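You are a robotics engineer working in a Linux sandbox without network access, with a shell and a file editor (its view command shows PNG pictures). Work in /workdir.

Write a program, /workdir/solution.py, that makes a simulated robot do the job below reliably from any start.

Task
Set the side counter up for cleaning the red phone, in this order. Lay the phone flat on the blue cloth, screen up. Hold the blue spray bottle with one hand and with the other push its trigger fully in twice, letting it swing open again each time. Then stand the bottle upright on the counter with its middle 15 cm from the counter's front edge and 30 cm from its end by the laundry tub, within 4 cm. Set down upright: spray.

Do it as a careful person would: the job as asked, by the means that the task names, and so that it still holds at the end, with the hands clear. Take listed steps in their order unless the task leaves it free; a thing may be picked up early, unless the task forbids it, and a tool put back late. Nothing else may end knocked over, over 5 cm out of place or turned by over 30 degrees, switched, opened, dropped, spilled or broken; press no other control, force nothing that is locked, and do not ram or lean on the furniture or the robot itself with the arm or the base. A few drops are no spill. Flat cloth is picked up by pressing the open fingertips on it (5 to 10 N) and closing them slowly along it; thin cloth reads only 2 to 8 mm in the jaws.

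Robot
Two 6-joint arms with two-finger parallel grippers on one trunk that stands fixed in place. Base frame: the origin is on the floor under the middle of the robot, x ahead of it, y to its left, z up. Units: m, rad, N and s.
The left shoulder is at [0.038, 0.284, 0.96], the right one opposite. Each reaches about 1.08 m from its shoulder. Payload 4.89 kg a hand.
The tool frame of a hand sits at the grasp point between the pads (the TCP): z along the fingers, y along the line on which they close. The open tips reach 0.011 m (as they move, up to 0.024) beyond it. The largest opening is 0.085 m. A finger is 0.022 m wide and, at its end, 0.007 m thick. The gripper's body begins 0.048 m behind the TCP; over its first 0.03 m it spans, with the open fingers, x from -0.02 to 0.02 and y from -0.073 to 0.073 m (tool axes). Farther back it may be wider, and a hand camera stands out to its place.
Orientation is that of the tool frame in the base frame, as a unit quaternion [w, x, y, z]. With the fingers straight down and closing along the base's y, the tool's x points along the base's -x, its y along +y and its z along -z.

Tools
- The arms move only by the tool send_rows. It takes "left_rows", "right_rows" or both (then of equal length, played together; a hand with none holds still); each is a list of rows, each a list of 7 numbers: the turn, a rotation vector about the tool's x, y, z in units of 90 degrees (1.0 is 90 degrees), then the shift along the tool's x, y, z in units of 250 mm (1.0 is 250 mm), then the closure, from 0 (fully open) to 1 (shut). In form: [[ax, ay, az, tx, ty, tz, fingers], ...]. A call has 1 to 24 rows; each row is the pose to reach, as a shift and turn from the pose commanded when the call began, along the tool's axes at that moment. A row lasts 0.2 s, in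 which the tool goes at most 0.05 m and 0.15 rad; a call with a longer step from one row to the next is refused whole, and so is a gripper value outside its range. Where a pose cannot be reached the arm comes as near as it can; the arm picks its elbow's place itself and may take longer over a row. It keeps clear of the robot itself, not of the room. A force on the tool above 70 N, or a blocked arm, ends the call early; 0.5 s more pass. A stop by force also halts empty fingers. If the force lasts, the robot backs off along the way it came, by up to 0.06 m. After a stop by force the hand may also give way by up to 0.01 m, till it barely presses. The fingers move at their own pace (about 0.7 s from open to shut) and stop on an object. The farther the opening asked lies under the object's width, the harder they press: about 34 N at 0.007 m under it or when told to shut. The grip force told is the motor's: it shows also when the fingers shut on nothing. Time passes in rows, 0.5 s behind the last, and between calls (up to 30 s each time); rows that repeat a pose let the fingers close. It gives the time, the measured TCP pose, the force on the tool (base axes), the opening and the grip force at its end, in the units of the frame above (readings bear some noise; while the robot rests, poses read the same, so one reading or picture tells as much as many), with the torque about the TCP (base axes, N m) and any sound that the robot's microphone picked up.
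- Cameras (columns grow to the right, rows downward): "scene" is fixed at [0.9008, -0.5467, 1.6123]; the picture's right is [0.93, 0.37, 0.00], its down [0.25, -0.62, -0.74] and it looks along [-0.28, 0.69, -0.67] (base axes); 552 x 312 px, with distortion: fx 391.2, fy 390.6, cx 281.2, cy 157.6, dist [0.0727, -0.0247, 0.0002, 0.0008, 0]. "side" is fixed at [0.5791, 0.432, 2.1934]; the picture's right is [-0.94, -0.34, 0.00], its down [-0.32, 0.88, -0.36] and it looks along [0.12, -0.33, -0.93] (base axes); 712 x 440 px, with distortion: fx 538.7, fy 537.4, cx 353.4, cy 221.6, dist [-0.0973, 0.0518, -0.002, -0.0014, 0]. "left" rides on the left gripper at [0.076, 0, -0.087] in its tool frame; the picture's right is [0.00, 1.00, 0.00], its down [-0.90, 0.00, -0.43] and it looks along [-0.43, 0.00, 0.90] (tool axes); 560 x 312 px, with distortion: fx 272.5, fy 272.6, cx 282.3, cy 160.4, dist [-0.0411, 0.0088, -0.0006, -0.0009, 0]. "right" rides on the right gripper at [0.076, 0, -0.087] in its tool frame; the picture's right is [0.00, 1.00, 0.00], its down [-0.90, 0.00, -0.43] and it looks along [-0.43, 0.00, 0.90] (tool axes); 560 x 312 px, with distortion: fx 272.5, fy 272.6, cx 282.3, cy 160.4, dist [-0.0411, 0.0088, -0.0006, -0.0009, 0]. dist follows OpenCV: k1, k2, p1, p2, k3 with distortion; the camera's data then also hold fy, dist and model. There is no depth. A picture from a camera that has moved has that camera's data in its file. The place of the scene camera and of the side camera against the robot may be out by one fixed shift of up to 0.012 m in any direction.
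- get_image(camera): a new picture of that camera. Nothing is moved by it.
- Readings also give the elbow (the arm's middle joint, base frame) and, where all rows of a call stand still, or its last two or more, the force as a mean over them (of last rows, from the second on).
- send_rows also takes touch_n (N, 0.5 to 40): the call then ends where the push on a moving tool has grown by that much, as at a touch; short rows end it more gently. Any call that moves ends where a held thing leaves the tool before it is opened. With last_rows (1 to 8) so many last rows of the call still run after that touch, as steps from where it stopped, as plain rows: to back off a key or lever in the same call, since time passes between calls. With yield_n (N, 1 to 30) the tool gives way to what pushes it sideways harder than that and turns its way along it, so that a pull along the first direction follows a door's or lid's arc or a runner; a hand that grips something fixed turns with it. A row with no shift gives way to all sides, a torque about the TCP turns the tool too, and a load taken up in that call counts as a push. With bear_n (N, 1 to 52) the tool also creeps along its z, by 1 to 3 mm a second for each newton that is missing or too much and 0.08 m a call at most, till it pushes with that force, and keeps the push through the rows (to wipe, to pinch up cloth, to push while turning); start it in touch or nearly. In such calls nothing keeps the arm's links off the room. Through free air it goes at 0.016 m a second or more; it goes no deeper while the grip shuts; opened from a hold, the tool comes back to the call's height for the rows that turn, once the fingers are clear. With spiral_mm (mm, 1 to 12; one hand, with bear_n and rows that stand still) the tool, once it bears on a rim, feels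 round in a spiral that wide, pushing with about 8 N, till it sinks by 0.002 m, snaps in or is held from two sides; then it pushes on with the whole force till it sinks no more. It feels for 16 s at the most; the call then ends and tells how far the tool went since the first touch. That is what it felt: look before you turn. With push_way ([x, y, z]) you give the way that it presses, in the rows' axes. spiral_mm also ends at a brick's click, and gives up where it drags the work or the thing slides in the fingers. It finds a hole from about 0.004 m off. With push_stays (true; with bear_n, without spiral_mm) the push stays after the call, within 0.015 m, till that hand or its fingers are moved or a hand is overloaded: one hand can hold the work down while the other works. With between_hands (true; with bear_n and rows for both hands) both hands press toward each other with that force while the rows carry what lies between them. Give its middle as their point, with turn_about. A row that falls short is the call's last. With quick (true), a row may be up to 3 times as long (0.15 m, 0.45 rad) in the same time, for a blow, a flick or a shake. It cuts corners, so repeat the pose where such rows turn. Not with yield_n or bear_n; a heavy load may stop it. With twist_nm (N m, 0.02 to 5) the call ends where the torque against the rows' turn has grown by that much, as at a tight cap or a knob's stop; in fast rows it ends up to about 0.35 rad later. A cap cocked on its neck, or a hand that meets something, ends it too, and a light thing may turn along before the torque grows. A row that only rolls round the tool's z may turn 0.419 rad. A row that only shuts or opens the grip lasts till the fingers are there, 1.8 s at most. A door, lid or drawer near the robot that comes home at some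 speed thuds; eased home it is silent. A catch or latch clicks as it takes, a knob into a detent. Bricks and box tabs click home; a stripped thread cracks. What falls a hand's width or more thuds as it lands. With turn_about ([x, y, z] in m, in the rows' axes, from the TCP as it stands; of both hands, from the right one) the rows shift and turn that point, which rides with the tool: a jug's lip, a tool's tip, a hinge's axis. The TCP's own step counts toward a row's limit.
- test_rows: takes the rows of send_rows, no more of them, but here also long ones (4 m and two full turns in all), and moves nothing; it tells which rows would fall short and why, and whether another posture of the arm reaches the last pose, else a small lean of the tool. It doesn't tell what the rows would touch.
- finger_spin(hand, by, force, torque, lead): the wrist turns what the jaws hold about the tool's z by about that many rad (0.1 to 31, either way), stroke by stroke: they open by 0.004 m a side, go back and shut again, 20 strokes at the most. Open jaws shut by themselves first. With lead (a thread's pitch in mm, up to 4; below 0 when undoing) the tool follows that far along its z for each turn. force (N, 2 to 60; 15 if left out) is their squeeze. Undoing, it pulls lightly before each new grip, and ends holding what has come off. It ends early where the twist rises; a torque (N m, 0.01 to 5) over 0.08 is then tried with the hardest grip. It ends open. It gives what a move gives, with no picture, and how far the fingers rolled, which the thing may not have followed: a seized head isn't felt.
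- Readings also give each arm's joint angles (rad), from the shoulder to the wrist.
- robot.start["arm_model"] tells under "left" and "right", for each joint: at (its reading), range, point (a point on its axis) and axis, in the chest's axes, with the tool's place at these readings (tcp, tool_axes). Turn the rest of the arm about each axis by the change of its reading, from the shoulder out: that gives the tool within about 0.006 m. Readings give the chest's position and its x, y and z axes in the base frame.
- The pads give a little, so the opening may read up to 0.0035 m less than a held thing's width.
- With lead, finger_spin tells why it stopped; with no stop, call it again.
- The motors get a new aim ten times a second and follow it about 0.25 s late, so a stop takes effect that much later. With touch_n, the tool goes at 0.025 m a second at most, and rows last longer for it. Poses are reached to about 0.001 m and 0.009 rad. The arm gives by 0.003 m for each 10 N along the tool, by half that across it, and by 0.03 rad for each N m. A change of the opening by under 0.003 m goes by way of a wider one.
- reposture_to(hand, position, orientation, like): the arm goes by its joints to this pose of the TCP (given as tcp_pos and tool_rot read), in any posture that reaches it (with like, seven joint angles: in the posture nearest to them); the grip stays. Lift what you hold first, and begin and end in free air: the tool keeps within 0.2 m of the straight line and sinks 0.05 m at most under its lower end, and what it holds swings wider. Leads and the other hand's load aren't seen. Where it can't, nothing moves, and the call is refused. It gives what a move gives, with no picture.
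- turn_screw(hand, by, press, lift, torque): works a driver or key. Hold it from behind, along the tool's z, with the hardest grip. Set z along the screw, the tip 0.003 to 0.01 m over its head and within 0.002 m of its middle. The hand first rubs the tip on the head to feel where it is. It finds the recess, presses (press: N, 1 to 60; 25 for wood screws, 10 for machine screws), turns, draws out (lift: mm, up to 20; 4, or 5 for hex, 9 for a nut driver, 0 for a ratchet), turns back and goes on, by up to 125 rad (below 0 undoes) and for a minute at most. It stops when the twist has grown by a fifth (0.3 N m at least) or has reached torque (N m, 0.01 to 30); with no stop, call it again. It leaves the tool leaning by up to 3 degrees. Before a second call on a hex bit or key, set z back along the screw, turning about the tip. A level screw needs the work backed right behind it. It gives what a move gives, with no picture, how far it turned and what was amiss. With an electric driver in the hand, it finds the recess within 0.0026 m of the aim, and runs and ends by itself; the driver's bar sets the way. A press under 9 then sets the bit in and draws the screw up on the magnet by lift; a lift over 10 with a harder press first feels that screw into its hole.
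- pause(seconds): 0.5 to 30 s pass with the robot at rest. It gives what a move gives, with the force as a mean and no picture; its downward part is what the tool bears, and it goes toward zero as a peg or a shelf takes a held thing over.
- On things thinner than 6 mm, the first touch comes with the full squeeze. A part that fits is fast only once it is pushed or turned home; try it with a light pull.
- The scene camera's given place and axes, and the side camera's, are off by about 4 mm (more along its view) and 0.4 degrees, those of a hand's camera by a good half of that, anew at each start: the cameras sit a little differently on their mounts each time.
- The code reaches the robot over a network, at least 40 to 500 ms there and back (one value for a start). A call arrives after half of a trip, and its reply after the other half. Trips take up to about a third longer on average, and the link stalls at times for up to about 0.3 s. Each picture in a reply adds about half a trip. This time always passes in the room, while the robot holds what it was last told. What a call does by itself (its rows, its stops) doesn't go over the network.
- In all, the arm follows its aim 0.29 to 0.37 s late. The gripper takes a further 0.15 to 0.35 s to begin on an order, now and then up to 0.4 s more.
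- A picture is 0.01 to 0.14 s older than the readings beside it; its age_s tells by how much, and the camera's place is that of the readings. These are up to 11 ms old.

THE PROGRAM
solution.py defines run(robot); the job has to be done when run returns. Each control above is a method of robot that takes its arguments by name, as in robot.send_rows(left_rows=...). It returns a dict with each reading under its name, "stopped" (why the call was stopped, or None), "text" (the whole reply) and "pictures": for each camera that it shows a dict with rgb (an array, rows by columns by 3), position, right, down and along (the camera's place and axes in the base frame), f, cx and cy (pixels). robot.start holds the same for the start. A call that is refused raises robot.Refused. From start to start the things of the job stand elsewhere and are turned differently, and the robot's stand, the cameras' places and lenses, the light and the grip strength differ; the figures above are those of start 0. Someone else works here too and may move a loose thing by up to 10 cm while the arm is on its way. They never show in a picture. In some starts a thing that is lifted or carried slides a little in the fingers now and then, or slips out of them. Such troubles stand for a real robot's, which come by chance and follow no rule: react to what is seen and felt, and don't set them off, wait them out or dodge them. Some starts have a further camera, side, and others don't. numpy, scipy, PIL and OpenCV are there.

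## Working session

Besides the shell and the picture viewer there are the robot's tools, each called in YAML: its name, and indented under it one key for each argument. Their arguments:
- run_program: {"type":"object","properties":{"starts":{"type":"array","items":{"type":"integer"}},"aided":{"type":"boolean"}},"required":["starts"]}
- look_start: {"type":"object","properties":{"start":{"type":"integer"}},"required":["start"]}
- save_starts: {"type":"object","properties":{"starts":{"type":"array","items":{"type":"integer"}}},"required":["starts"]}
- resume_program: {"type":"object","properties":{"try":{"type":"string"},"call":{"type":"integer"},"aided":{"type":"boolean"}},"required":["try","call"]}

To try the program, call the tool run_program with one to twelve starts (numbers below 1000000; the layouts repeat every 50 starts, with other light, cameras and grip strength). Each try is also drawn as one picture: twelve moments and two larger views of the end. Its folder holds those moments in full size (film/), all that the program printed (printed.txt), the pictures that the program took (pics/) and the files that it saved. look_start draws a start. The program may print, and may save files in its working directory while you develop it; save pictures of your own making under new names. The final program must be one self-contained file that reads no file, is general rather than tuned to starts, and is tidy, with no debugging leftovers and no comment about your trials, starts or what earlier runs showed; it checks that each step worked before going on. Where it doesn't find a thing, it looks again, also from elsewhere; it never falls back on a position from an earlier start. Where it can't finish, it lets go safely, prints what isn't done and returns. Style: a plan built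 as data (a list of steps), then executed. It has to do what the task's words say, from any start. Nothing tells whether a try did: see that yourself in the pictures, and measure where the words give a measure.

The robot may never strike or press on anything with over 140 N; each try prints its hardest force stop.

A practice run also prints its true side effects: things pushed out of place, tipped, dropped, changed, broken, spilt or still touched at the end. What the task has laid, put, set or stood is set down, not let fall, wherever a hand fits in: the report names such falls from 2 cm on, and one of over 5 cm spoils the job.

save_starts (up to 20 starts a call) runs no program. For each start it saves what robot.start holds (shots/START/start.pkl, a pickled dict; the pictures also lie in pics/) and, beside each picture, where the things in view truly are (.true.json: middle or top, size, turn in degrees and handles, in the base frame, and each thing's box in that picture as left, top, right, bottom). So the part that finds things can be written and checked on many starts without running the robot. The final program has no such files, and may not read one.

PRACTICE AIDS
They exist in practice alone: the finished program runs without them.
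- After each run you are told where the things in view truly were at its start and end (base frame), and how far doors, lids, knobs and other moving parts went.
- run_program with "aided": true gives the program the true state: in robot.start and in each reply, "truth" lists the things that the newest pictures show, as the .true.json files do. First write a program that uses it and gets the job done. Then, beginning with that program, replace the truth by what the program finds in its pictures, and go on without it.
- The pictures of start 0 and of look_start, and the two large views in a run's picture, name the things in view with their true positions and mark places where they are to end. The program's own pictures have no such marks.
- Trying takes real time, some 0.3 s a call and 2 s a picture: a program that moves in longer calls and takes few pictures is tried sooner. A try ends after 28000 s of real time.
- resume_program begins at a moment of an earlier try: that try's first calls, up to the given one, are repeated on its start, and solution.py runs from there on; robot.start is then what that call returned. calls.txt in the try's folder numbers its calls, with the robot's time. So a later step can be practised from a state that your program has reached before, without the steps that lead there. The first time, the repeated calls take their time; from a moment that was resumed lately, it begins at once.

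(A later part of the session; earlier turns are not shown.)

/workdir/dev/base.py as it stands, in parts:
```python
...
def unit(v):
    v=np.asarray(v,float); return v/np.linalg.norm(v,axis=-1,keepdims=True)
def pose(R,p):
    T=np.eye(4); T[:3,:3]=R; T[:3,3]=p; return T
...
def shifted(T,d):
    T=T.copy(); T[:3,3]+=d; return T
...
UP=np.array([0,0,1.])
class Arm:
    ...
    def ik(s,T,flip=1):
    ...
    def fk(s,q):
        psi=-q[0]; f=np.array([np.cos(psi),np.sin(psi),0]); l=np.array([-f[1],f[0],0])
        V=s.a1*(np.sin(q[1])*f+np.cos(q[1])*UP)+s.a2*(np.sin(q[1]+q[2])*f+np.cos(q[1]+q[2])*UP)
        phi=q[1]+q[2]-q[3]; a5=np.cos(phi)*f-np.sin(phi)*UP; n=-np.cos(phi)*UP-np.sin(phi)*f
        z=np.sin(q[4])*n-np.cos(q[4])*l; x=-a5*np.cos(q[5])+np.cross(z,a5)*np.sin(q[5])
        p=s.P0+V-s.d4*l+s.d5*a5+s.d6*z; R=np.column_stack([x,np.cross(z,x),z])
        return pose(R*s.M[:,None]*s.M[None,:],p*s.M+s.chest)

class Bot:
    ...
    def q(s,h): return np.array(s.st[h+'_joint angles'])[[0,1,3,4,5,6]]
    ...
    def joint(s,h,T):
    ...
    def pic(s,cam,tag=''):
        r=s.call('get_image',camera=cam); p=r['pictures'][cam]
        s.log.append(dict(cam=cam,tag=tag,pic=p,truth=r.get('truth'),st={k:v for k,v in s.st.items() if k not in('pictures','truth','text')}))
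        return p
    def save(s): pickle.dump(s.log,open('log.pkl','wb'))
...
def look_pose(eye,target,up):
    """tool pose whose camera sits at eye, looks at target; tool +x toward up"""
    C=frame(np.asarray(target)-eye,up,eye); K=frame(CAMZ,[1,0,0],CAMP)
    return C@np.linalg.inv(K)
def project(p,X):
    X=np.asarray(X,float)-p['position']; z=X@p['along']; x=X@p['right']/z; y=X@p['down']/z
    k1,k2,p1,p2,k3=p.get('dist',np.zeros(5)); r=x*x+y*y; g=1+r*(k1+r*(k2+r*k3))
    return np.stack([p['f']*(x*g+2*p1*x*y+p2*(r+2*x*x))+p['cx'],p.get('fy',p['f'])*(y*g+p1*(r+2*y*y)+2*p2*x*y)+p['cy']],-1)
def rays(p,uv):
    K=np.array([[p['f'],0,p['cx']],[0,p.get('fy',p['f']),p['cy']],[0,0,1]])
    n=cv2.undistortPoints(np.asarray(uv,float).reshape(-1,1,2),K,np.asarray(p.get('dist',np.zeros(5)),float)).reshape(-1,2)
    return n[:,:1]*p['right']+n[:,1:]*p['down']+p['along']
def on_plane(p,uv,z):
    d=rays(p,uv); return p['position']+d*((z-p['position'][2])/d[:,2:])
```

View /workdir/dev/m1.png

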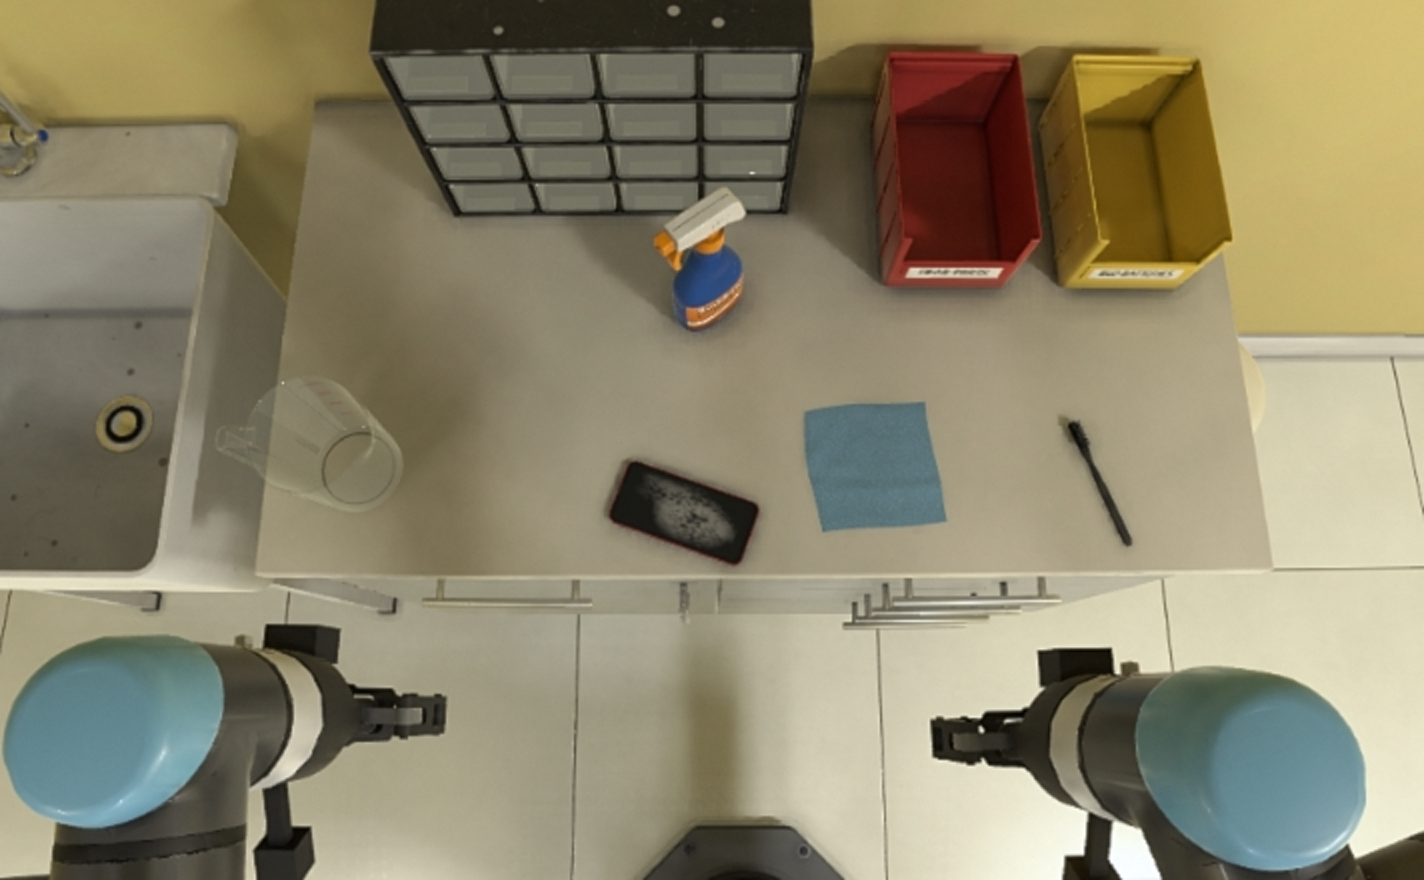

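View /workdir/dev/m2.png

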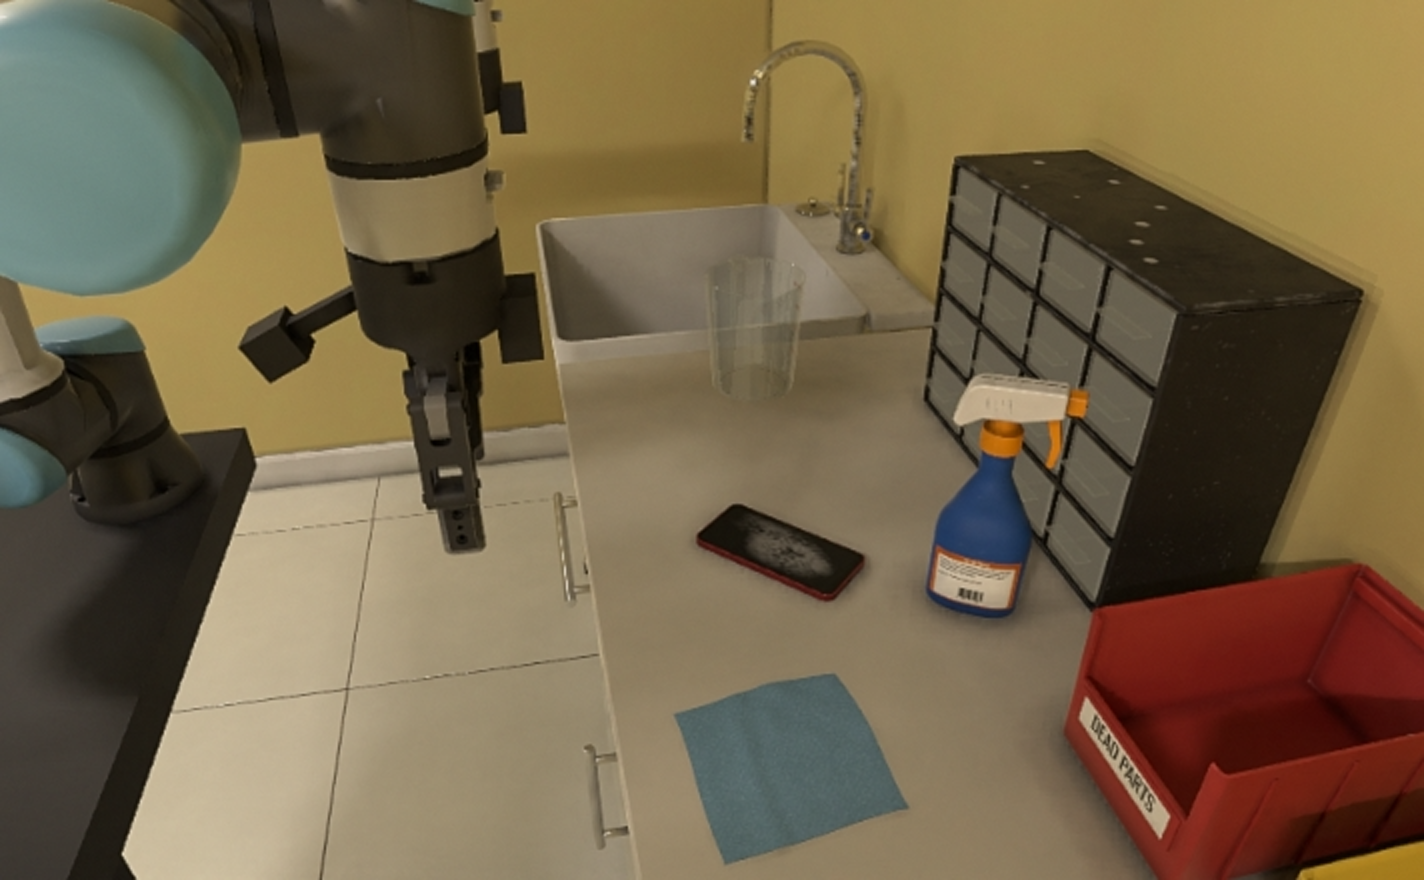

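```bash
cd /workdir; cat > dev/t2.py <<'E'
import sys; sys.path.insert(0,'dev')
from base import *
np.set_printoptions(precision=3,suppress=True)
s=pickle.load(open('shots/4/start.pkl','rb')); p=s['pictures']['side']
def P(u,v,z=0.896): return on_plane(p,[[(u+.5)/2-.5,(v+.5)/2-.5]],z)[0]-[0,0.05,0]
print('counter',P(256,574),P(1271,568),P(315,102))
print('cab',P(455,214),P(788,212))
for z in(1.15,1.18,1.2,1.22): print(P(372,52,z),P(812,47,z))
print('red',P(885,287),P(1005,287),'yel',P(1060,290),P(1180,290))
for z in(1.0,1.02,1.04): print(P(890,52,z),P(1020,54,z),P(905,240,z),P(1040,237,z))
print('jug',P(362,468),P(322,468))
s=pickle.load(open('shots/11/start.pkl','rb')); p=s['pictures']['side']
print(s['right_tcp_pos'],p['position'])
def Q(u,v,y):
    d=rays(p,[[(u+.5)/2-.5,(v+.5)/2-.5]])[0]; return p['position']+d*(y-p['position'][1])/d[1]-s['right_tcp_pos']
y=s['right_tcp_pos'][1]
for uv in [(238,345),(272,382),(288,306),(315,345),(355,290),(358,335),(500,320),(543,358),(533,274),(330,180),(490,180),(325,130)]: print(uv,Q(*uv,y-0.015))
E
python3 dev/t2.py
cat > dev/x1.py <<'E'

def run(robot):
    b=Bot(robot); np.set_printoptions(precision=4,suppress=True)
    tr={t['name']:t for t in robot.start['truth']}
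    c=np.array(tr['alcohol spray']['centre']); print(tr)
    try:
        for h,sg in(('left',1),('right',-1)):
            home=b.T(h)
            views=[([0.62,sg*0.15,1.45],[0.8,sg*0.1,0.9]),([0.55,sg*0.25,1.4],[0.8,sg*0.05,0.9]),([0.7,sg*0.2,1.42],[0.75,sg*0.2,0.9])]
            if h=='left':
                views+=[(c+[-0.1,0.22,0.2],c),(c+[-0.09,0.24,0.12],c+[0,0,0.02]),(c+[-0.2,0.1,0.15],c+[0,0,0.03]),(c+[-0.04,0.03,0.3],c+[0,0,0.1])]
            else:
                views+=[(c+[-0.1,-0.2,0.2],c),(c+[-0.2,-0.07,0.15],c+[0,0,0.03]),(c+[0.03,-0.24,0.16],c+[0,0,0.03]),(c+[0,-0.2,0.3],c+[0,0,0.03])]
            for eye,tg in views:
                eye=np.array(eye); d=unit(np.array(tg)-eye)
                up=[-1,0,0] if d[2]<-0.8 else [0,0,1]
                T=look_pose(eye,tg,up); q=b.arm[h].ik(T); print(h,eye,T[:3,3],q)
                if q is None or abs(q[5])>3: continue
                b.joint(h,T); print('  got',b.q(h),b.T(h)[:3,3]-T[:3,3],b.st['t']); b.pic(h)
            b.joint(h,shifted(home,[-0.1,sg*0.2,0.1]))
        print(b.last['text'])
    finally: b.save()
E
cat dev/base.py dev/x1.py > solution.py
cat > dev/dry.py <<'E'
import sys; sys.path.insert(0,'dev')
from base import *
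np.set_printoptions(precision=3,suppress=True)
s=pickle.load(open('shots/0/start.pkl','rb'))
c=np.array([0.743,-0.049,1.008])
for h,sg in(('left',1),('right',-1)):
    a=Arm(s,h)
    views=[([0.62,sg*0.15,1.45],[0.8,sg*0.1,0.9]),([0.55,sg*0.25,1.4],[0.8,sg*0.05,0.9]),([0.7,sg*0.2,1.42],[0.75,sg*0.2,0.9])]
    if h=='left':
        views+=[(c+[-0.1,0.22,0.2],c),(c+[-0.09,0.24,0.12],c+[0,0,0.02]),(c+[-0.2,0.1,0.15],c+[0,0,0.03]),(c+[-0.04,0.03,0.3],c+[0,0,0.1])]
    else:
        views+=[(c+[-0.1,-0.2,0.2],c),(c+[-0.2,-0.07,0.15],c+[0,0,0.03]),(c+[0.03,-0.24,0.16],c+[0,0,0.03]),(c+[0,-0.2,0.3],c+[0,0,0.03])]
    for eye,tg in views:
        eye=np.array(eye); d=unit(np.array(tg)-eye)
        up=[-1,0,0] if d[2]<-0.8 else [0,0,1]
        T=look_pose(eye,tg,up); q=a.ik(T); print(h,eye,T[:3,3],T[:3,2],q)
E
python3 dev/dry.py
```

```text
counter [0.592 0.505 0.896] [ 0.592 -0.603  0.896] [1.182 0.505 0.896]
cab [1.022 0.315 0.896] [ 1.022 -0.081  0.896]
[1.054 0.331 1.15 ] [ 1.055 -0.084  1.15 ]
[1.03  0.318 1.18 ] [ 1.031 -0.08   1.18 ]
[1.014 0.309 1.2  ] [ 1.015 -0.077  1.2  ]
[0.998 0.301 1.22 ] [ 0.999 -0.074  1.22 ]
red [ 0.924 -0.191  0.896] [ 0.925 -0.333  0.896] yel [ 0.922 -0.398  0.896] [ 0.923 -0.544  0.896]
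[ 1.168 -0.193  1.   ] [ 1.168 -0.343  1.   ] [ 0.931 -0.194  1.   ] [ 0.936 -0.339  1.   ]
[ 1.152 -0.188  1.02 ] [ 1.152 -0.334  1.02 ] [ 0.921 -0.189  1.02 ] [ 0.925 -0.331  1.02 ]
[ 1.136 -0.184  1.04 ] [ 1.136 -0.326  1.04 ] [ 0.91  -0.184  1.04 ] [ 0.915 -0.323  1.04 ]
jug [0.71  0.397 0.896] [0.71  0.443 0.896]
[0.5254, -0.1957, 1.1589] [ 0.58  -0.656  1.462]
(238, 345) [-0.088 -0.015  0.102]
(272, 382) [-0.077 -0.015  0.08 ]
(288, 306) [-0.06  -0.015  0.12 ]
(315, 345) [-0.052 -0.015  0.098]
(355, 290) [-0.028 -0.015  0.125]
(358, 335) [-0.031 -0.015  0.101]
(500, 320) [ 0.039 -0.015  0.102]
(543, 358) [ 0.059 -0.015  0.079]
(533, 274) [ 0.058 -0.015  0.125]
(330, 180) [-0.029 -0.015  0.179]
(490, 180) [ 0.042 -0.015  0.174]
(325, 130) [-0.027 -0.015  0.201]
left [0.62 0.15 1.45] [0.684 0.141 1.354] [-0.13  -0.09  -0.987] None
left [0.55 0.25 1.4 ] [0.625 0.217 1.318] [-0.011 -0.371 -0.928] [-0.038  0.268  0.837  1.078  1.191 -0.045]
left [0.7  0.2  1.42] [0.742 0.2   1.312] [-0.343  0.    -0.939] None
left [0.643 0.171 1.208] [0.67  0.111 1.113] [ 0.401 -0.883 -0.243] [-0.076  0.375  1.935  3.251  0.425  2.555]
left [0.653 0.191 1.128] [0.685 0.105 1.059] [ 0.35  -0.934  0.074] [-0.083  0.822  1.641  4.299  0.285 -2.887]
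left [0.543 0.051 1.158] [0.618 0.014 1.078] [ 0.893 -0.447 -0.047] [0.418 0.549 2.038 4.111 1.525 3.139]
left [ 0.703 -0.019  1.308] [ 0.755 -0.034  1.206] [-0.248 -0.144 -0.958] None
right [ 0.62 -0.15  1.45] [ 0.684 -0.141  1.354] [-0.13   0.09  -0.987] None
right [ 0.55 -0.25  1.4 ] [ 0.625 -0.217  1.318] [-0.011  0.371 -0.928] [-0.037  0.268  0.838  1.079  1.191 -0.045]
right [ 0.7  -0.2   1.42] [ 0.742 -0.2    1.312] [-0.343  0.    -0.939] None
right [ 0.643 -0.249  1.208] [ 0.671 -0.193  1.111] [ 0.429  0.859 -0.28 ] [-0.23   0.267  2.008  2.946  0.366  2.275]
right [ 0.543 -0.119  1.158] [ 0.62  -0.092  1.076] [ 0.942  0.33  -0.07 ] [0.313 0.481 2.158 4.141 1.547 3.14 ]
right [ 0.773 -0.289  1.168] [ 0.763 -0.206  1.088] [-0.124  0.991 -0.047] [-0.219  0.842  0.842  0.254  0.347  0.132]
right [ 0.743 -0.249  1.308] [ 0.774 -0.183  1.219] [-0.431  0.537 -0.725] None
```

```bash
cd /workdir; cat >> dev/base.py <<'E'

def seg(a,b,r,n): return [(*(np.asarray(a,float)+(np.asarray(b,float)-a)*t),r) for t in np.linspace(0,1,n)]
HAND=np.array(seg([0,0,-0.25],[0,0,-0.11],0.045,5)+seg([0,-0.05,-0.062],[0,0.05,-0.062],0.027,4)+seg([-0.043,0,-0.115],[-0.043,0,-0.09],0.03,2)+[(0.078,0,-0.1,0.026)]
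   +seg([0,0.052,-0.035],[0,0.046,0.0],0.015,3)+seg([0,-0.052,-0.035],[0,-0.046,0.0],0.015,3))
def spheres(a,q):
    psi=-q[0]; f=np.array([np.cos(psi),np.sin(psi),0]); l=np.array([-f[1],f[0],0])
    E=a.P0+a.a1*(np.sin(q[1])*f+np.cos(q[1])*UP); V=E+a.a2*(np.sin(q[1]+q[2])*f+np.cos(q[1]+q[2])*UP)
    phi=q[1]+q[2]-q[3]; a5=np.cos(phi)*f-np.sin(phi)*UP
    S=np.array(seg(a.P0-0.138*l,E-0.138*l,0.06,7)+seg(E,V,0.05,8)+seg(V+0.02*l,V-a.d4*l,0.048,4)+seg(V-a.d4*l-0.02*a5,V-a.d4*l+a.d5*a5,0.048,4))
    S[:,:3]=S[:,:3]*a.M+a.chest; T=a.fk(q); H=HAND.copy(); H[:,:3]=H[:,:3]@T[:3,:3].T+T[:3,3]
    return np.vstack([S,H])
def boxdist(S,lo,hi):
    d=np.maximum(np.maximum(np.array(lo)-S[:,:3],S[:,:3]-hi),0); return (np.linalg.norm(d,axis=1)-S[:,3]).min()
def room(dy=0):
    return [([0.6,-0.6+dy,0],[1.2,1.2,0.896]),([1.01,-0.085+dy,0],[1.2,0.32+dy,1.195]),([0.92,-0.555+dy,0],[1.2,-0.18+dy,1.03]),([0.65,0.355+dy,0],[0.99,0.54+dy,1.045]),([1.2,-2,0],[2,2,3])]
def clear(a,q,boxes):
    S=spheres(a,q); return min(boxdist(S,*b) for b in boxes)
def okq(a,q): return q is not None and (q>a.lim[:,0]+0.05).all() and (q<a.lim[:,1]-0.05).all() and q[2]>0.3 and abs(np.sin(q[4]))>0.3
def best_look(a,eye,tg,boxes,q0):
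    best=None
    for r in np.arange(0,6.28,0.2):
        T=look_pose(np.array(eye,float),tg,[np.cos(r),np.sin(r),0.3*np.cos(r+1)]); q=a.ik(T)
        if not okq(a,q) or clear(a,q,boxes)<0.02: continue
        if min(clear(a,q0+(q-q0)*t,boxes) for t in np.linspace(0,1,20))<0.015: continue
        c=np.linalg.norm(q-q0)
        if best is None or c<best[0]: best=(c,T,q)
    return best
E
cat > dev/x1.py <<'E'

def run(robot):
    b=Bot(robot); np.set_printoptions(precision=4,suppress=True)
    tr={t['name']:t for t in robot.start['truth']}
    c=np.array(tr['alcohol spray']['centre']); print(tr)
    boxes=room()+[(c-[0.05,0.05,0.12],c+[0.05,0.05,0.115])]
    try:
        b.joint('right',shifted(b.T('right'),[-0.1,-0.3,0.05]))
        for h,sg in(('left',1),('right',-1)):
            home=b.T(h)
            views=[([0.5,sg*0.15,1.45],[0.82,sg*0.05,0.9]),([0.55,sg*0.25,1.4],[0.8,sg*0.05,0.9]),([0.62,sg*0.3,1.35],[0.75,sg*0.3,0.9])]
            if h=='left':
                views+=[(c+[-0.1,0.22,0.2],c),(c+[-0.09,0.24,0.1],c+[0,0,0.02]),(c+[-0.05,0.14,0.08],c+[0,0,0.07]),(c+[0.1,0.2,0.12],c+[0,0,0.03]),(c+[-0.2,0.1,0.15],c+[0,0,0.03]),(c+[-0.06,0.04,0.25],c+[0,0,0.1])]
            else:
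                views+=[(c+[-0.1,-0.2,0.2],c),(c+[-0.2,-0.07,0.1],c+[0,0,0.03]),(c+[0.03,-0.24,0.1],c+[0,0,0.03]),(c+[0.04,-0.14,0.08],c+[0,0,0.07]),(c+[0,-0.15,0.22],c+[0,0,0.05])]
            for eye,tg in views:
                bl=best_look(b.arm[h],eye,tg,boxes,b.q(h))
                if bl is None: print('skip',eye); continue
                _,T,q=bl
                b.joint(h,T); print(h,q,'  got',b.q(h),b.T(h)[:3,3]-T[:3,3],Rot.from_matrix(T[:3,:3].T@b.T(h)[:3,:3]).as_rotvec(),b.st['t']); b.pic(h)
            b.joint(h,shifted(b.T(h),[-0.05,0,0.05]))
            b.joint(h,shifted(home,[-0.1,sg*0.2,0.1]))
        print(b.last['text'])
    finally: b.save()
E
cat dev/base.py dev/x1.py > solution.py
cat > dev/fake.py <<'E'
"""kinematic dry run"""
import sys,json,glob; sys.path.insert(0,'dev')
from base import *
class Fake:
    class Refused(Exception): pass
    def __init__(s,n):
        s.start=pickle.load(open(f'shots/{n}/start.pkl','rb')); T={}
        for f in glob.glob(f'shots/{n}/pics/*.true.json'):
            for t in json.load(open(f))['things']: T[t['name']]=t
        s.start['truth']=list(T.values()); s.b=Bot(s); s.st=s.b.st
    def send_rows(s,**k):
        for h in('left','right'):
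            if h+'_rows' in k:
                B=s.b.T(h); last=np.eye(4)
                for r in k[h+'_rows']:
                    D=pose(Rot.from_rotvec(np.array(r[:3])*np.pi/2).as_matrix(),np.array(r[3:6])*0.25)
                    assert np.linalg.norm(D[:3,3]-last[:3,3])<0.05 and Rot.from_matrix(D[:3,:3].T@last[:3,:3]).magnitude()<0.15
                    last=D
                T=B@D; q=s.b.arm[h].ik(T); x,y,z,w=Rot.from_matrix(T[:3,:3]).as_quat()
                s.st[h+'_tcp_pos']=list(T[:3,3]); s.st[h+'_tool_rot']=[w,x,y,z]; s.st[h+'_joint angles']=list(np.insert(q,2,0))
        return dict(s.st)
    def get_image(s,camera): return dict(s.st)
    def pause(s,**k): return dict(s.st)
if __name__=='__main__':
    import importlib; sys.path.insert(0,'.'); m=importlib.import_module('solution'); m.Bot.save=lambda s:0; m.run(Fake(int(sys.argv[1])))
E
python3 dev/fake.py 0 | cut -c1-200 | head -30
```

```text
{'red phone': {'name': 'red phone', 'centre': [0.929, 0.218, 0.9], 'size': [0.073, 0.153, 0.008], 'yaw': -160.0, 'tilt': 0, 'foot_top_z': [0.896, 0.904], 'box': [246, 276, 327, 317]}, 'screen cloth': 
left [0.0955 0.1569 0.8984 1.2168 1.2073 0.5589]   got [0.0955 0.1569 0.8984 1.2168 1.2073 0.5589] [0. 0. 0.] [ 0. -0.  0.] 0.0
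left [-0.128   0.1909  0.9982  1.1362  1.016   0.241 ]   got [-0.128   0.1909  0.9982  1.1362  1.016   0.241 ] [-0. -0. -0.] [-0. -0.  0.] 0.0
left [-0.159   0.3626  0.8531  1.0985  1.3106  0.4688]   got [-0.159   0.3626  0.8531  1.0985  1.3106  0.4688] [ 0. -0.  0.] [0. 0. 0.] 0.0
left [-0.002   0.4552  1.1881  1.4558  0.7017 -0.0462]   got [-0.002   0.4552  1.1881  1.4558  0.7017 -0.0462] [ 0. -0.  0.] [-0. -0.  0.] 0.0
left [-0.0562  0.5213  1.3608  1.486   0.4063 -0.5045]   got [-0.0562  0.5213  1.3608  1.486   0.4063 -0.5045] [-0.  0.  0.] [-0.  0. -0.] 0.0
skip [0.693 0.091 1.088]
left [ 0.098   0.8222  0.5888  1.1988  0.8394 -2.177 ]   got [ 0.098   0.8222  0.5888  1.1988  0.8394 -2.177 ] [-0.  0. -0.] [-0.  0.  0.] 0.0
skip [0.543 0.051 1.158]
skip [ 0.683 -0.009  1.258]
right [ 0.4867  0.2699  0.7745  1.2334  1.955  -0.6538]   got [ 0.4867  0.2699  0.7745  1.2334  1.955  -0.6538] [-0. -0. -0.] [-0.  0. -0.] 0.0
right [ 0.1765  0.2186  0.9039  1.287   1.5933 -0.7012]   got [ 0.1765  0.2186  0.9039  1.287   1.5933 -0.7012] [0. 0. 0.] [ 0. -0.  0.] 0.0
right [ 0.1469  0.4086  0.818   1.1658  1.9093 -0.6905]   got [ 0.1469  0.4086  0.818   1.1658  1.9093 -0.6905] [-0. -0.  0.] [ 0. -0. -0.] 0.0
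right [ 0.0261  0.3438  1.2085  1.601   1.1166 -0.7422]   got [ 0.0261  0.3438  1.2085  1.601   1.1166 -0.7422] [-0.  0.  0.] [-0. -0.  0.] 0.0
skip [ 0.543 -0.119  1.108]
skip [ 0.773 -0.289  1.108]
skip [ 0.783 -0.189  1.088]
right [ 0.1714  0.5107  0.9209  1.5475  1.3054 -1.512 ]   got [ 0.1714  0.5107  0.9209  1.5475  1.3054 -1.512 ] [-0.  0.  0.] [-0. -0.  0.] 0.0
t: 0.0
left_tcp_pos: [0.5204, 0.2088, 1.1849]
left_tool_rot: [0.0, 0.0, 1.0, 0.0]
left_wrist_force: [0.0, -0.5, 0.5]
left_moment: [0.02, 0.0, 0.0]
left_grip_width: 0.0853
left_gripper_force: 0.1
left_joint angles: [0.162, -0.003, 0.0, 1.468, 1.464, 1.571, 0.162]
left_elbow: [0.0534, 0.4124, 1.3897]
right_tcp_pos: [0.4548, -0.134, 1.2337]
right_tool_rot: [0.0, 0.0, 1.0, 0.0]
right_wrist_force: [-0.2, -0.8, 0.6]
```

run_program:
  starts: [0]
  aided: true

```text
start 0: the program ran to its end; ended at 54 s after 28 calls; force stops 0; side effects: none; picture: runs/002_start0/film.png
truly, at the start (base frame, m): red phone middle [0.929, 0.218, 0.9], turned -160.0 degrees; screen cloth middle [0.722, -0.166, 0.897]; alcohol spray middle [0.743, -0.049, 1.008], turned -160.0 degrees; alcohol spray trigger middle [0.772, -0.039, 1.076], turned to -0.0 degrees (shut 0.0, open 20.0); side counter top [0.78, 0.13, 0.896], turned 0.0 degrees
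truly, at the end (base frame, m): red phone middle [0.929, 0.218, 0.9], turned -160.0 degrees; screen cloth middle [0.722, -0.166, 0.897]; alcohol spray middle [0.743, -0.049, 1.008], turned -160.0 degrees; alcohol spray trigger middle [0.772, -0.039, 1.076], turned to -0.0 degrees (shut 0.0, open 20.0); side counter top [0.78, 0.13, 0.896], turned 0.0 degrees
truly, parts that move: alcohol spray trigger turns from 0 (shut) to 20 (open) degrees: -0 at the start, -0 to -0 on the way, -0 at the end; top left parts cabinet drawer slides from 0 (shut) to 125 (open) mm: 0 at the start, 0 to 0 on the way, 0 at the end; top third parts cabinet drawer slides from 0 (shut) to 125 (open) mm: 0 at the start, 0 to 0 on the way, 0 at the end; top second parts cabinet drawer slides from 0 (shut) to 125 (open) mm: 0 at the start, 0 to 0 on the way, 0 at the end; second third parts cabinet drawer slides from 0 (shut) to 125 (open) mm: 0 at the start, 0 to 0 on the way, 0 at the end; second second parts cabinet drawer slides from 0 (shut) to 125 (open) mm: 0 at the start, 0 to 0 on the way, 0 at the end; supply cupboard drawer slides from 0 (shut) to 475 (open) mm: 0 at the start, 0 to 0 on the way, 0 at the end; top right parts cabinet drawer slides from 0 (shut) to 125 (open) mm: 0 at the start, 0 to 0 on the way, 0 at the end
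7  1.004  1.134  1.011  0.232] [-0.0012  0.0006 -0.0001] [0.004  0.0005 0.0054] 7.6
left [-0.159   0.3626  0.8531  1.0985  1.3106  0.4688]   got [-0.157  0.372  0.845  1.094  1.309  0.471] [ 0.002  -0.0014 -0.002 ] [ 0.0007  0.0054 -0.0033] 10.1
left [-0.002   0.4552  1.1881  1.4558  0.7017 -0.0462]   got [-0.005  0.452  1.187  1.449  0.702 -0.051] [-0.0007  0.0027  0.0024] [-0.0004 -0.0011  0.0014] 13.4
left [-0.0562  0.5213  1.3608  1.486   0.4063 -0.5045]   got [-0.052  0.522  1.365  1.503  0.408 -0.494] [ 0.0002 -0.0019 -0.0019] [-0.0045 -0.0005  0.0012] 15.8
skip [0.693 0.091 1.088]
left [ 0.098   0.8222  0.5888  1.1988  0.8394 -2.177 ]   got [ 0.096  0.822  0.588  1.197  0.838 -2.18 ] [0.0004 0.0016 0.0006] [-0.0018 -0.0023  0.001 ] 21.1
skip [0.543 0.051 1.158]
skip [ 0.683 -0.009  1.258]
right [ 0.4867  0.2699  0.7745  1.2334  1.955  -0.6538]   got [ 0.485  0.276  0.756  1.218  1.96  -0.654] [-0.0002 -0.0017  0.0029] [ 0.0023  0.0067 -0.0028] 32.7
right [ 0.1765  0.2186  0.9039  1.287   1.5933 -0.7012]   got [ 0.171  0.218  0.904  1.286  1.581 -0.705] [ 0.0001 -0.0001 -0.0002] [-0.0079 -0.0071  0.0023] 35.2
right [ 0.1469  0.4086  0.818   1.1658  1.9093 -0.6905]   got [ 0.148  0.41   0.808  1.159  1.911 -0.688] [-0.0008  0.0008  0.0023] [0.0015 0.0007 0.0005] 37.7
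right [ 0.0261  0.3438  1.2085  1.601   1.1166 -0.7422]   got [ 0.026  0.346  1.213  1.607  1.119 -0.742] [ 0.001  -0.0003 -0.0032] [0.0009 0.0006 0.0002] 41.1
skip [ 0.543 -0.119  1.108]
skip [ 0.773 -0.289  1.108]
skip [ 0.783 -0.189  1.088]
right [ 0.1714  0.5107  0.9209  1.5475  1.3054 -1.512 ]   got [ 0.171  0.51   0.925  1.553  1.304 -1.511] [-0.0001  0.0011 -0.0003] [ 0.0026 -0.003  -0.0009] 45.0
t: 53.8
left_tcp_pos: [0.4208, 0.4076, 1.2865]
left_tool_rot: [-0.002, 0.0, 1.0, 0.0]
left_wrist_force: [0.3, -0.1, 0.2]
left_moment: [0.01, -0.02, 0.03]
left_grip_width: 0.0853
left_gripper_force: 0.0
left_joint angles: [-0.344, -0.288, 0.0, 1.435, 1.141, 1.573, -0.346]
left_elbow: [-0.0508, 0.3708, 1.3657]
right_tcp_pos: [0.2553, -0.6331, 1.3835]
right_tool_rot: [0.001, -0.001, 1.0, -0.004]
right_wrist_force: [0.3, 0.5, 0.1]
right_moment: [0.0, -0.01, 0.0]
right_grip_width: 0.0853
right_gripper_force: 0.2
right_joint angles: [-1.311, -0.326, 0.0, 1.164, 0.845, 1.571, -1.312]
right_elbow: [0.0323, -0.2863, 1.363]
right joints allow a turn about the tool's z of: [4.363, -1.745]
chest position: [0.0, 0.0, 0.9601]
chest axes: [[1.0, 0.0, 0.0001], [0.0, 1.0, -0.0001], [-0.0001, 0.0001, 1.0]]
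```

```bash
cd /workdir; ls runs/002_start0 runs/002_start0/*/ | head -70; cat runs/002_start0/calls.txt | cut -c1-150 | head; cat > dev/logmont.py <<'E'
import pickle,sys,numpy as np,cv2,glob
fs=sorted(glob.glob(sys.argv[1]+'/pics/*.png'))
if len(sys.argv)>3: fs=[f for f in fs if any(a in f.split('/')[-1] for a in sys.argv[3:])]
ims=[]
for f in fs:
    im=cv2.imread(f); im=cv2.resize(im,(560,int(im.shape[0]*560/im.shape[1]))) if im.shape[1]!=560 else im
    cv2.putText(im,f.split('/')[-1][:-4],(5,20),0,0.6,(0,0,255),2); ims.append(im)
h=max(i.shape[0] for i in ims); w=560
c=3; r=(len(ims)+c-1)//c
M=np.zeros((r*h,c*w,3),np.uint8)
for k,i in enumerate(ims): M[k//c*h:k//c*h+i.shape[0],k%c*w:k%c*w+i.shape[1]]=i
cv2.imwrite(sys.argv[2],M)
E
python3 dev/logmont.py runs/002_start0 dev/m1.png left right
```

```text
runs/002_start0:
calls.txt
film
film.png
log.pkl
pics
printed.txt
solution.py

runs/002_start0/film/:
00_0s.png
01_5s.png
02_14s.png
03_14s.png
04_21s.png
05_29s.png
06_35s.png
07_41s.png
08_47s.png
09_47s.png
10_52s.png
11_54s.png

runs/002_start0/pics/:
000_left.json
000_left.png
000_right.json
000_right.png
000_scene.json
000_scene.png
000_side.json
000_side.png
004_left.json
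004_left.png
006_left.json
006_left.png
008_left.json
008_left.png
011_left.json
011_left.png
013_left.json
013_left.png
016_left.json
016_left.png
021_right.json
021_right.png
024_right.json
024_right.png
026_right.json
026_right.png
029_right.json
029_right.png
031_right.json
031_right.png
1 2.8 s send_rows
2 5.3 s send_rows
3 5.4 s get_image
4 7.6 s send_rows
5 7.8 s get_image
6 10.1 s send_rows
7 10.2 s get_image
8 13.4 s send_rows
9 13.6 s get_image
10 15.8 s send_rows
```

View /workdir/dev/m1.png

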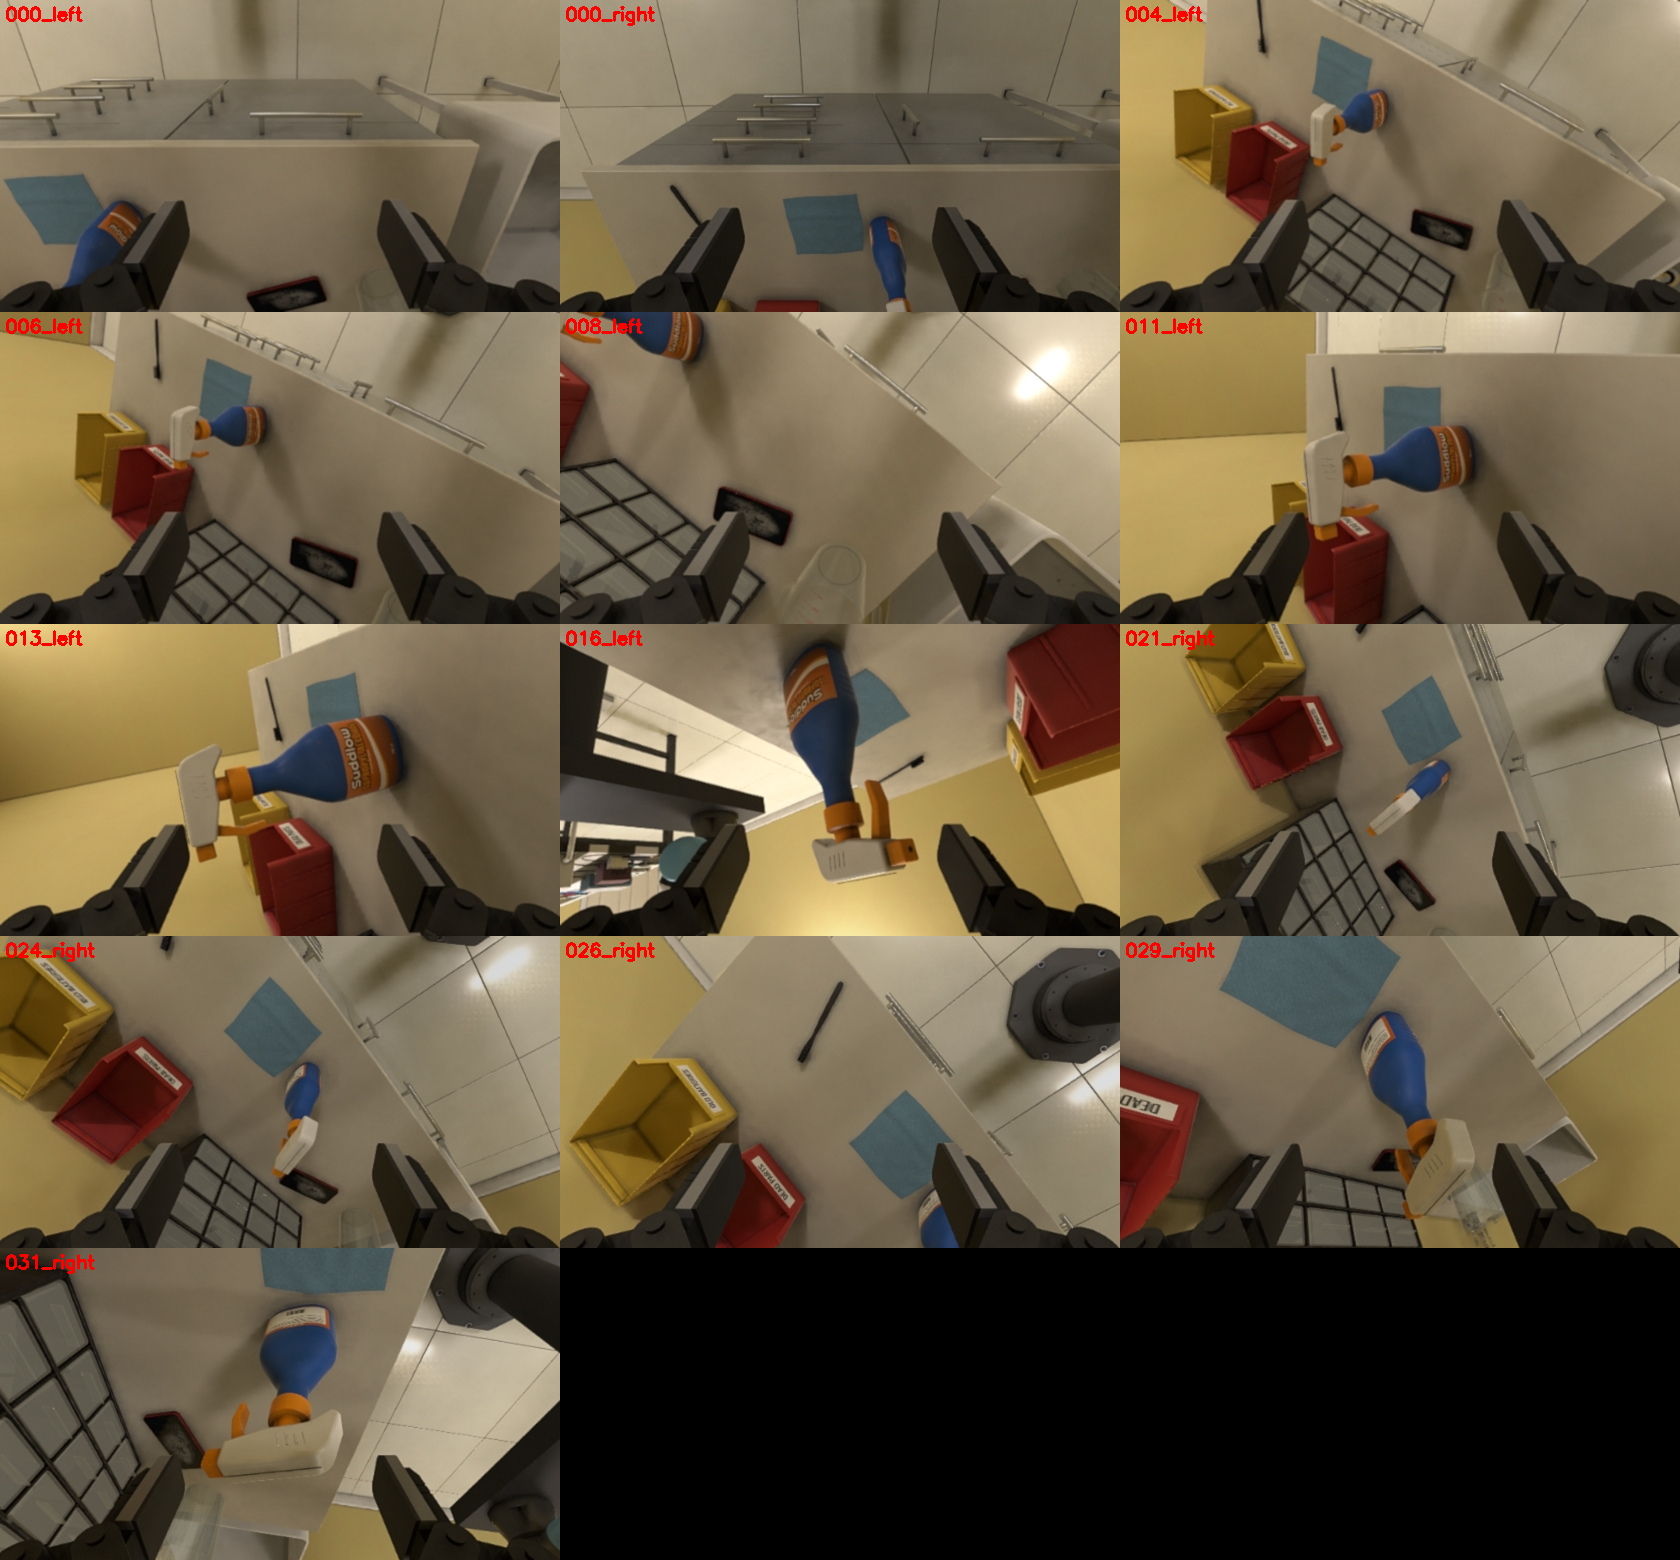

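```bash
cd /workdir; cat > dev/t3.py <<'E'
import sys; sys.path.insert(0,'dev')
from base import *
L=pickle.load(open('runs/002_start0/log.pkl','rb'))
c=np.array([0.743,-0.049,0.896]); a=np.radians(20); n=np.array([np.cos(a),np.sin(a),0]); s=np.array([-n[1],n[0],0])
out=[]
for i,ax,off in[(4,n,0),(3,n,0),(10,n,0),(5,s,0.04)]:
    p=L[i]['pic']; k=4000
    u,v=np.meshgrid(np.arange(-0.06,0.06,1/k),np.arange(0.24,-0.01,-1/k))
    X=c+u[...,None]*ax+v[...,None]*UP+off*n
    uv=project(p,X).astype(np.float32); im=cv2.remap(p['rgb'],uv[...,0],uv[...,1],cv2.INTER_CUBIC)
    for g in np.arange(-0.06,0.061,0.01):
        x=int((g+0.06)*k); im[::4,min(x,im.shape[1]-1)]=(255,255,255) if abs(g)>1e-4 else (255,0,0)
    for g in np.arange(0,0.24,0.01):
        y=int((0.24-g)*k); im[y,::4]=255; cv2.putText(im,str(round(g*1000)),(0,y),0,0.4,(255,255,255))
    out.append(im); print(p['position']-c)
cv2.imwrite('dev/m1.png',np.hstack(out)[...,::-1])
E
python3 dev/t3.py
```

```text
[-0.0892  0.2377  0.2097]
[-0.0998  0.2221  0.3137]
[ 0.0008 -0.1494  0.3318]
[0.1004 0.2012 0.2324]
```

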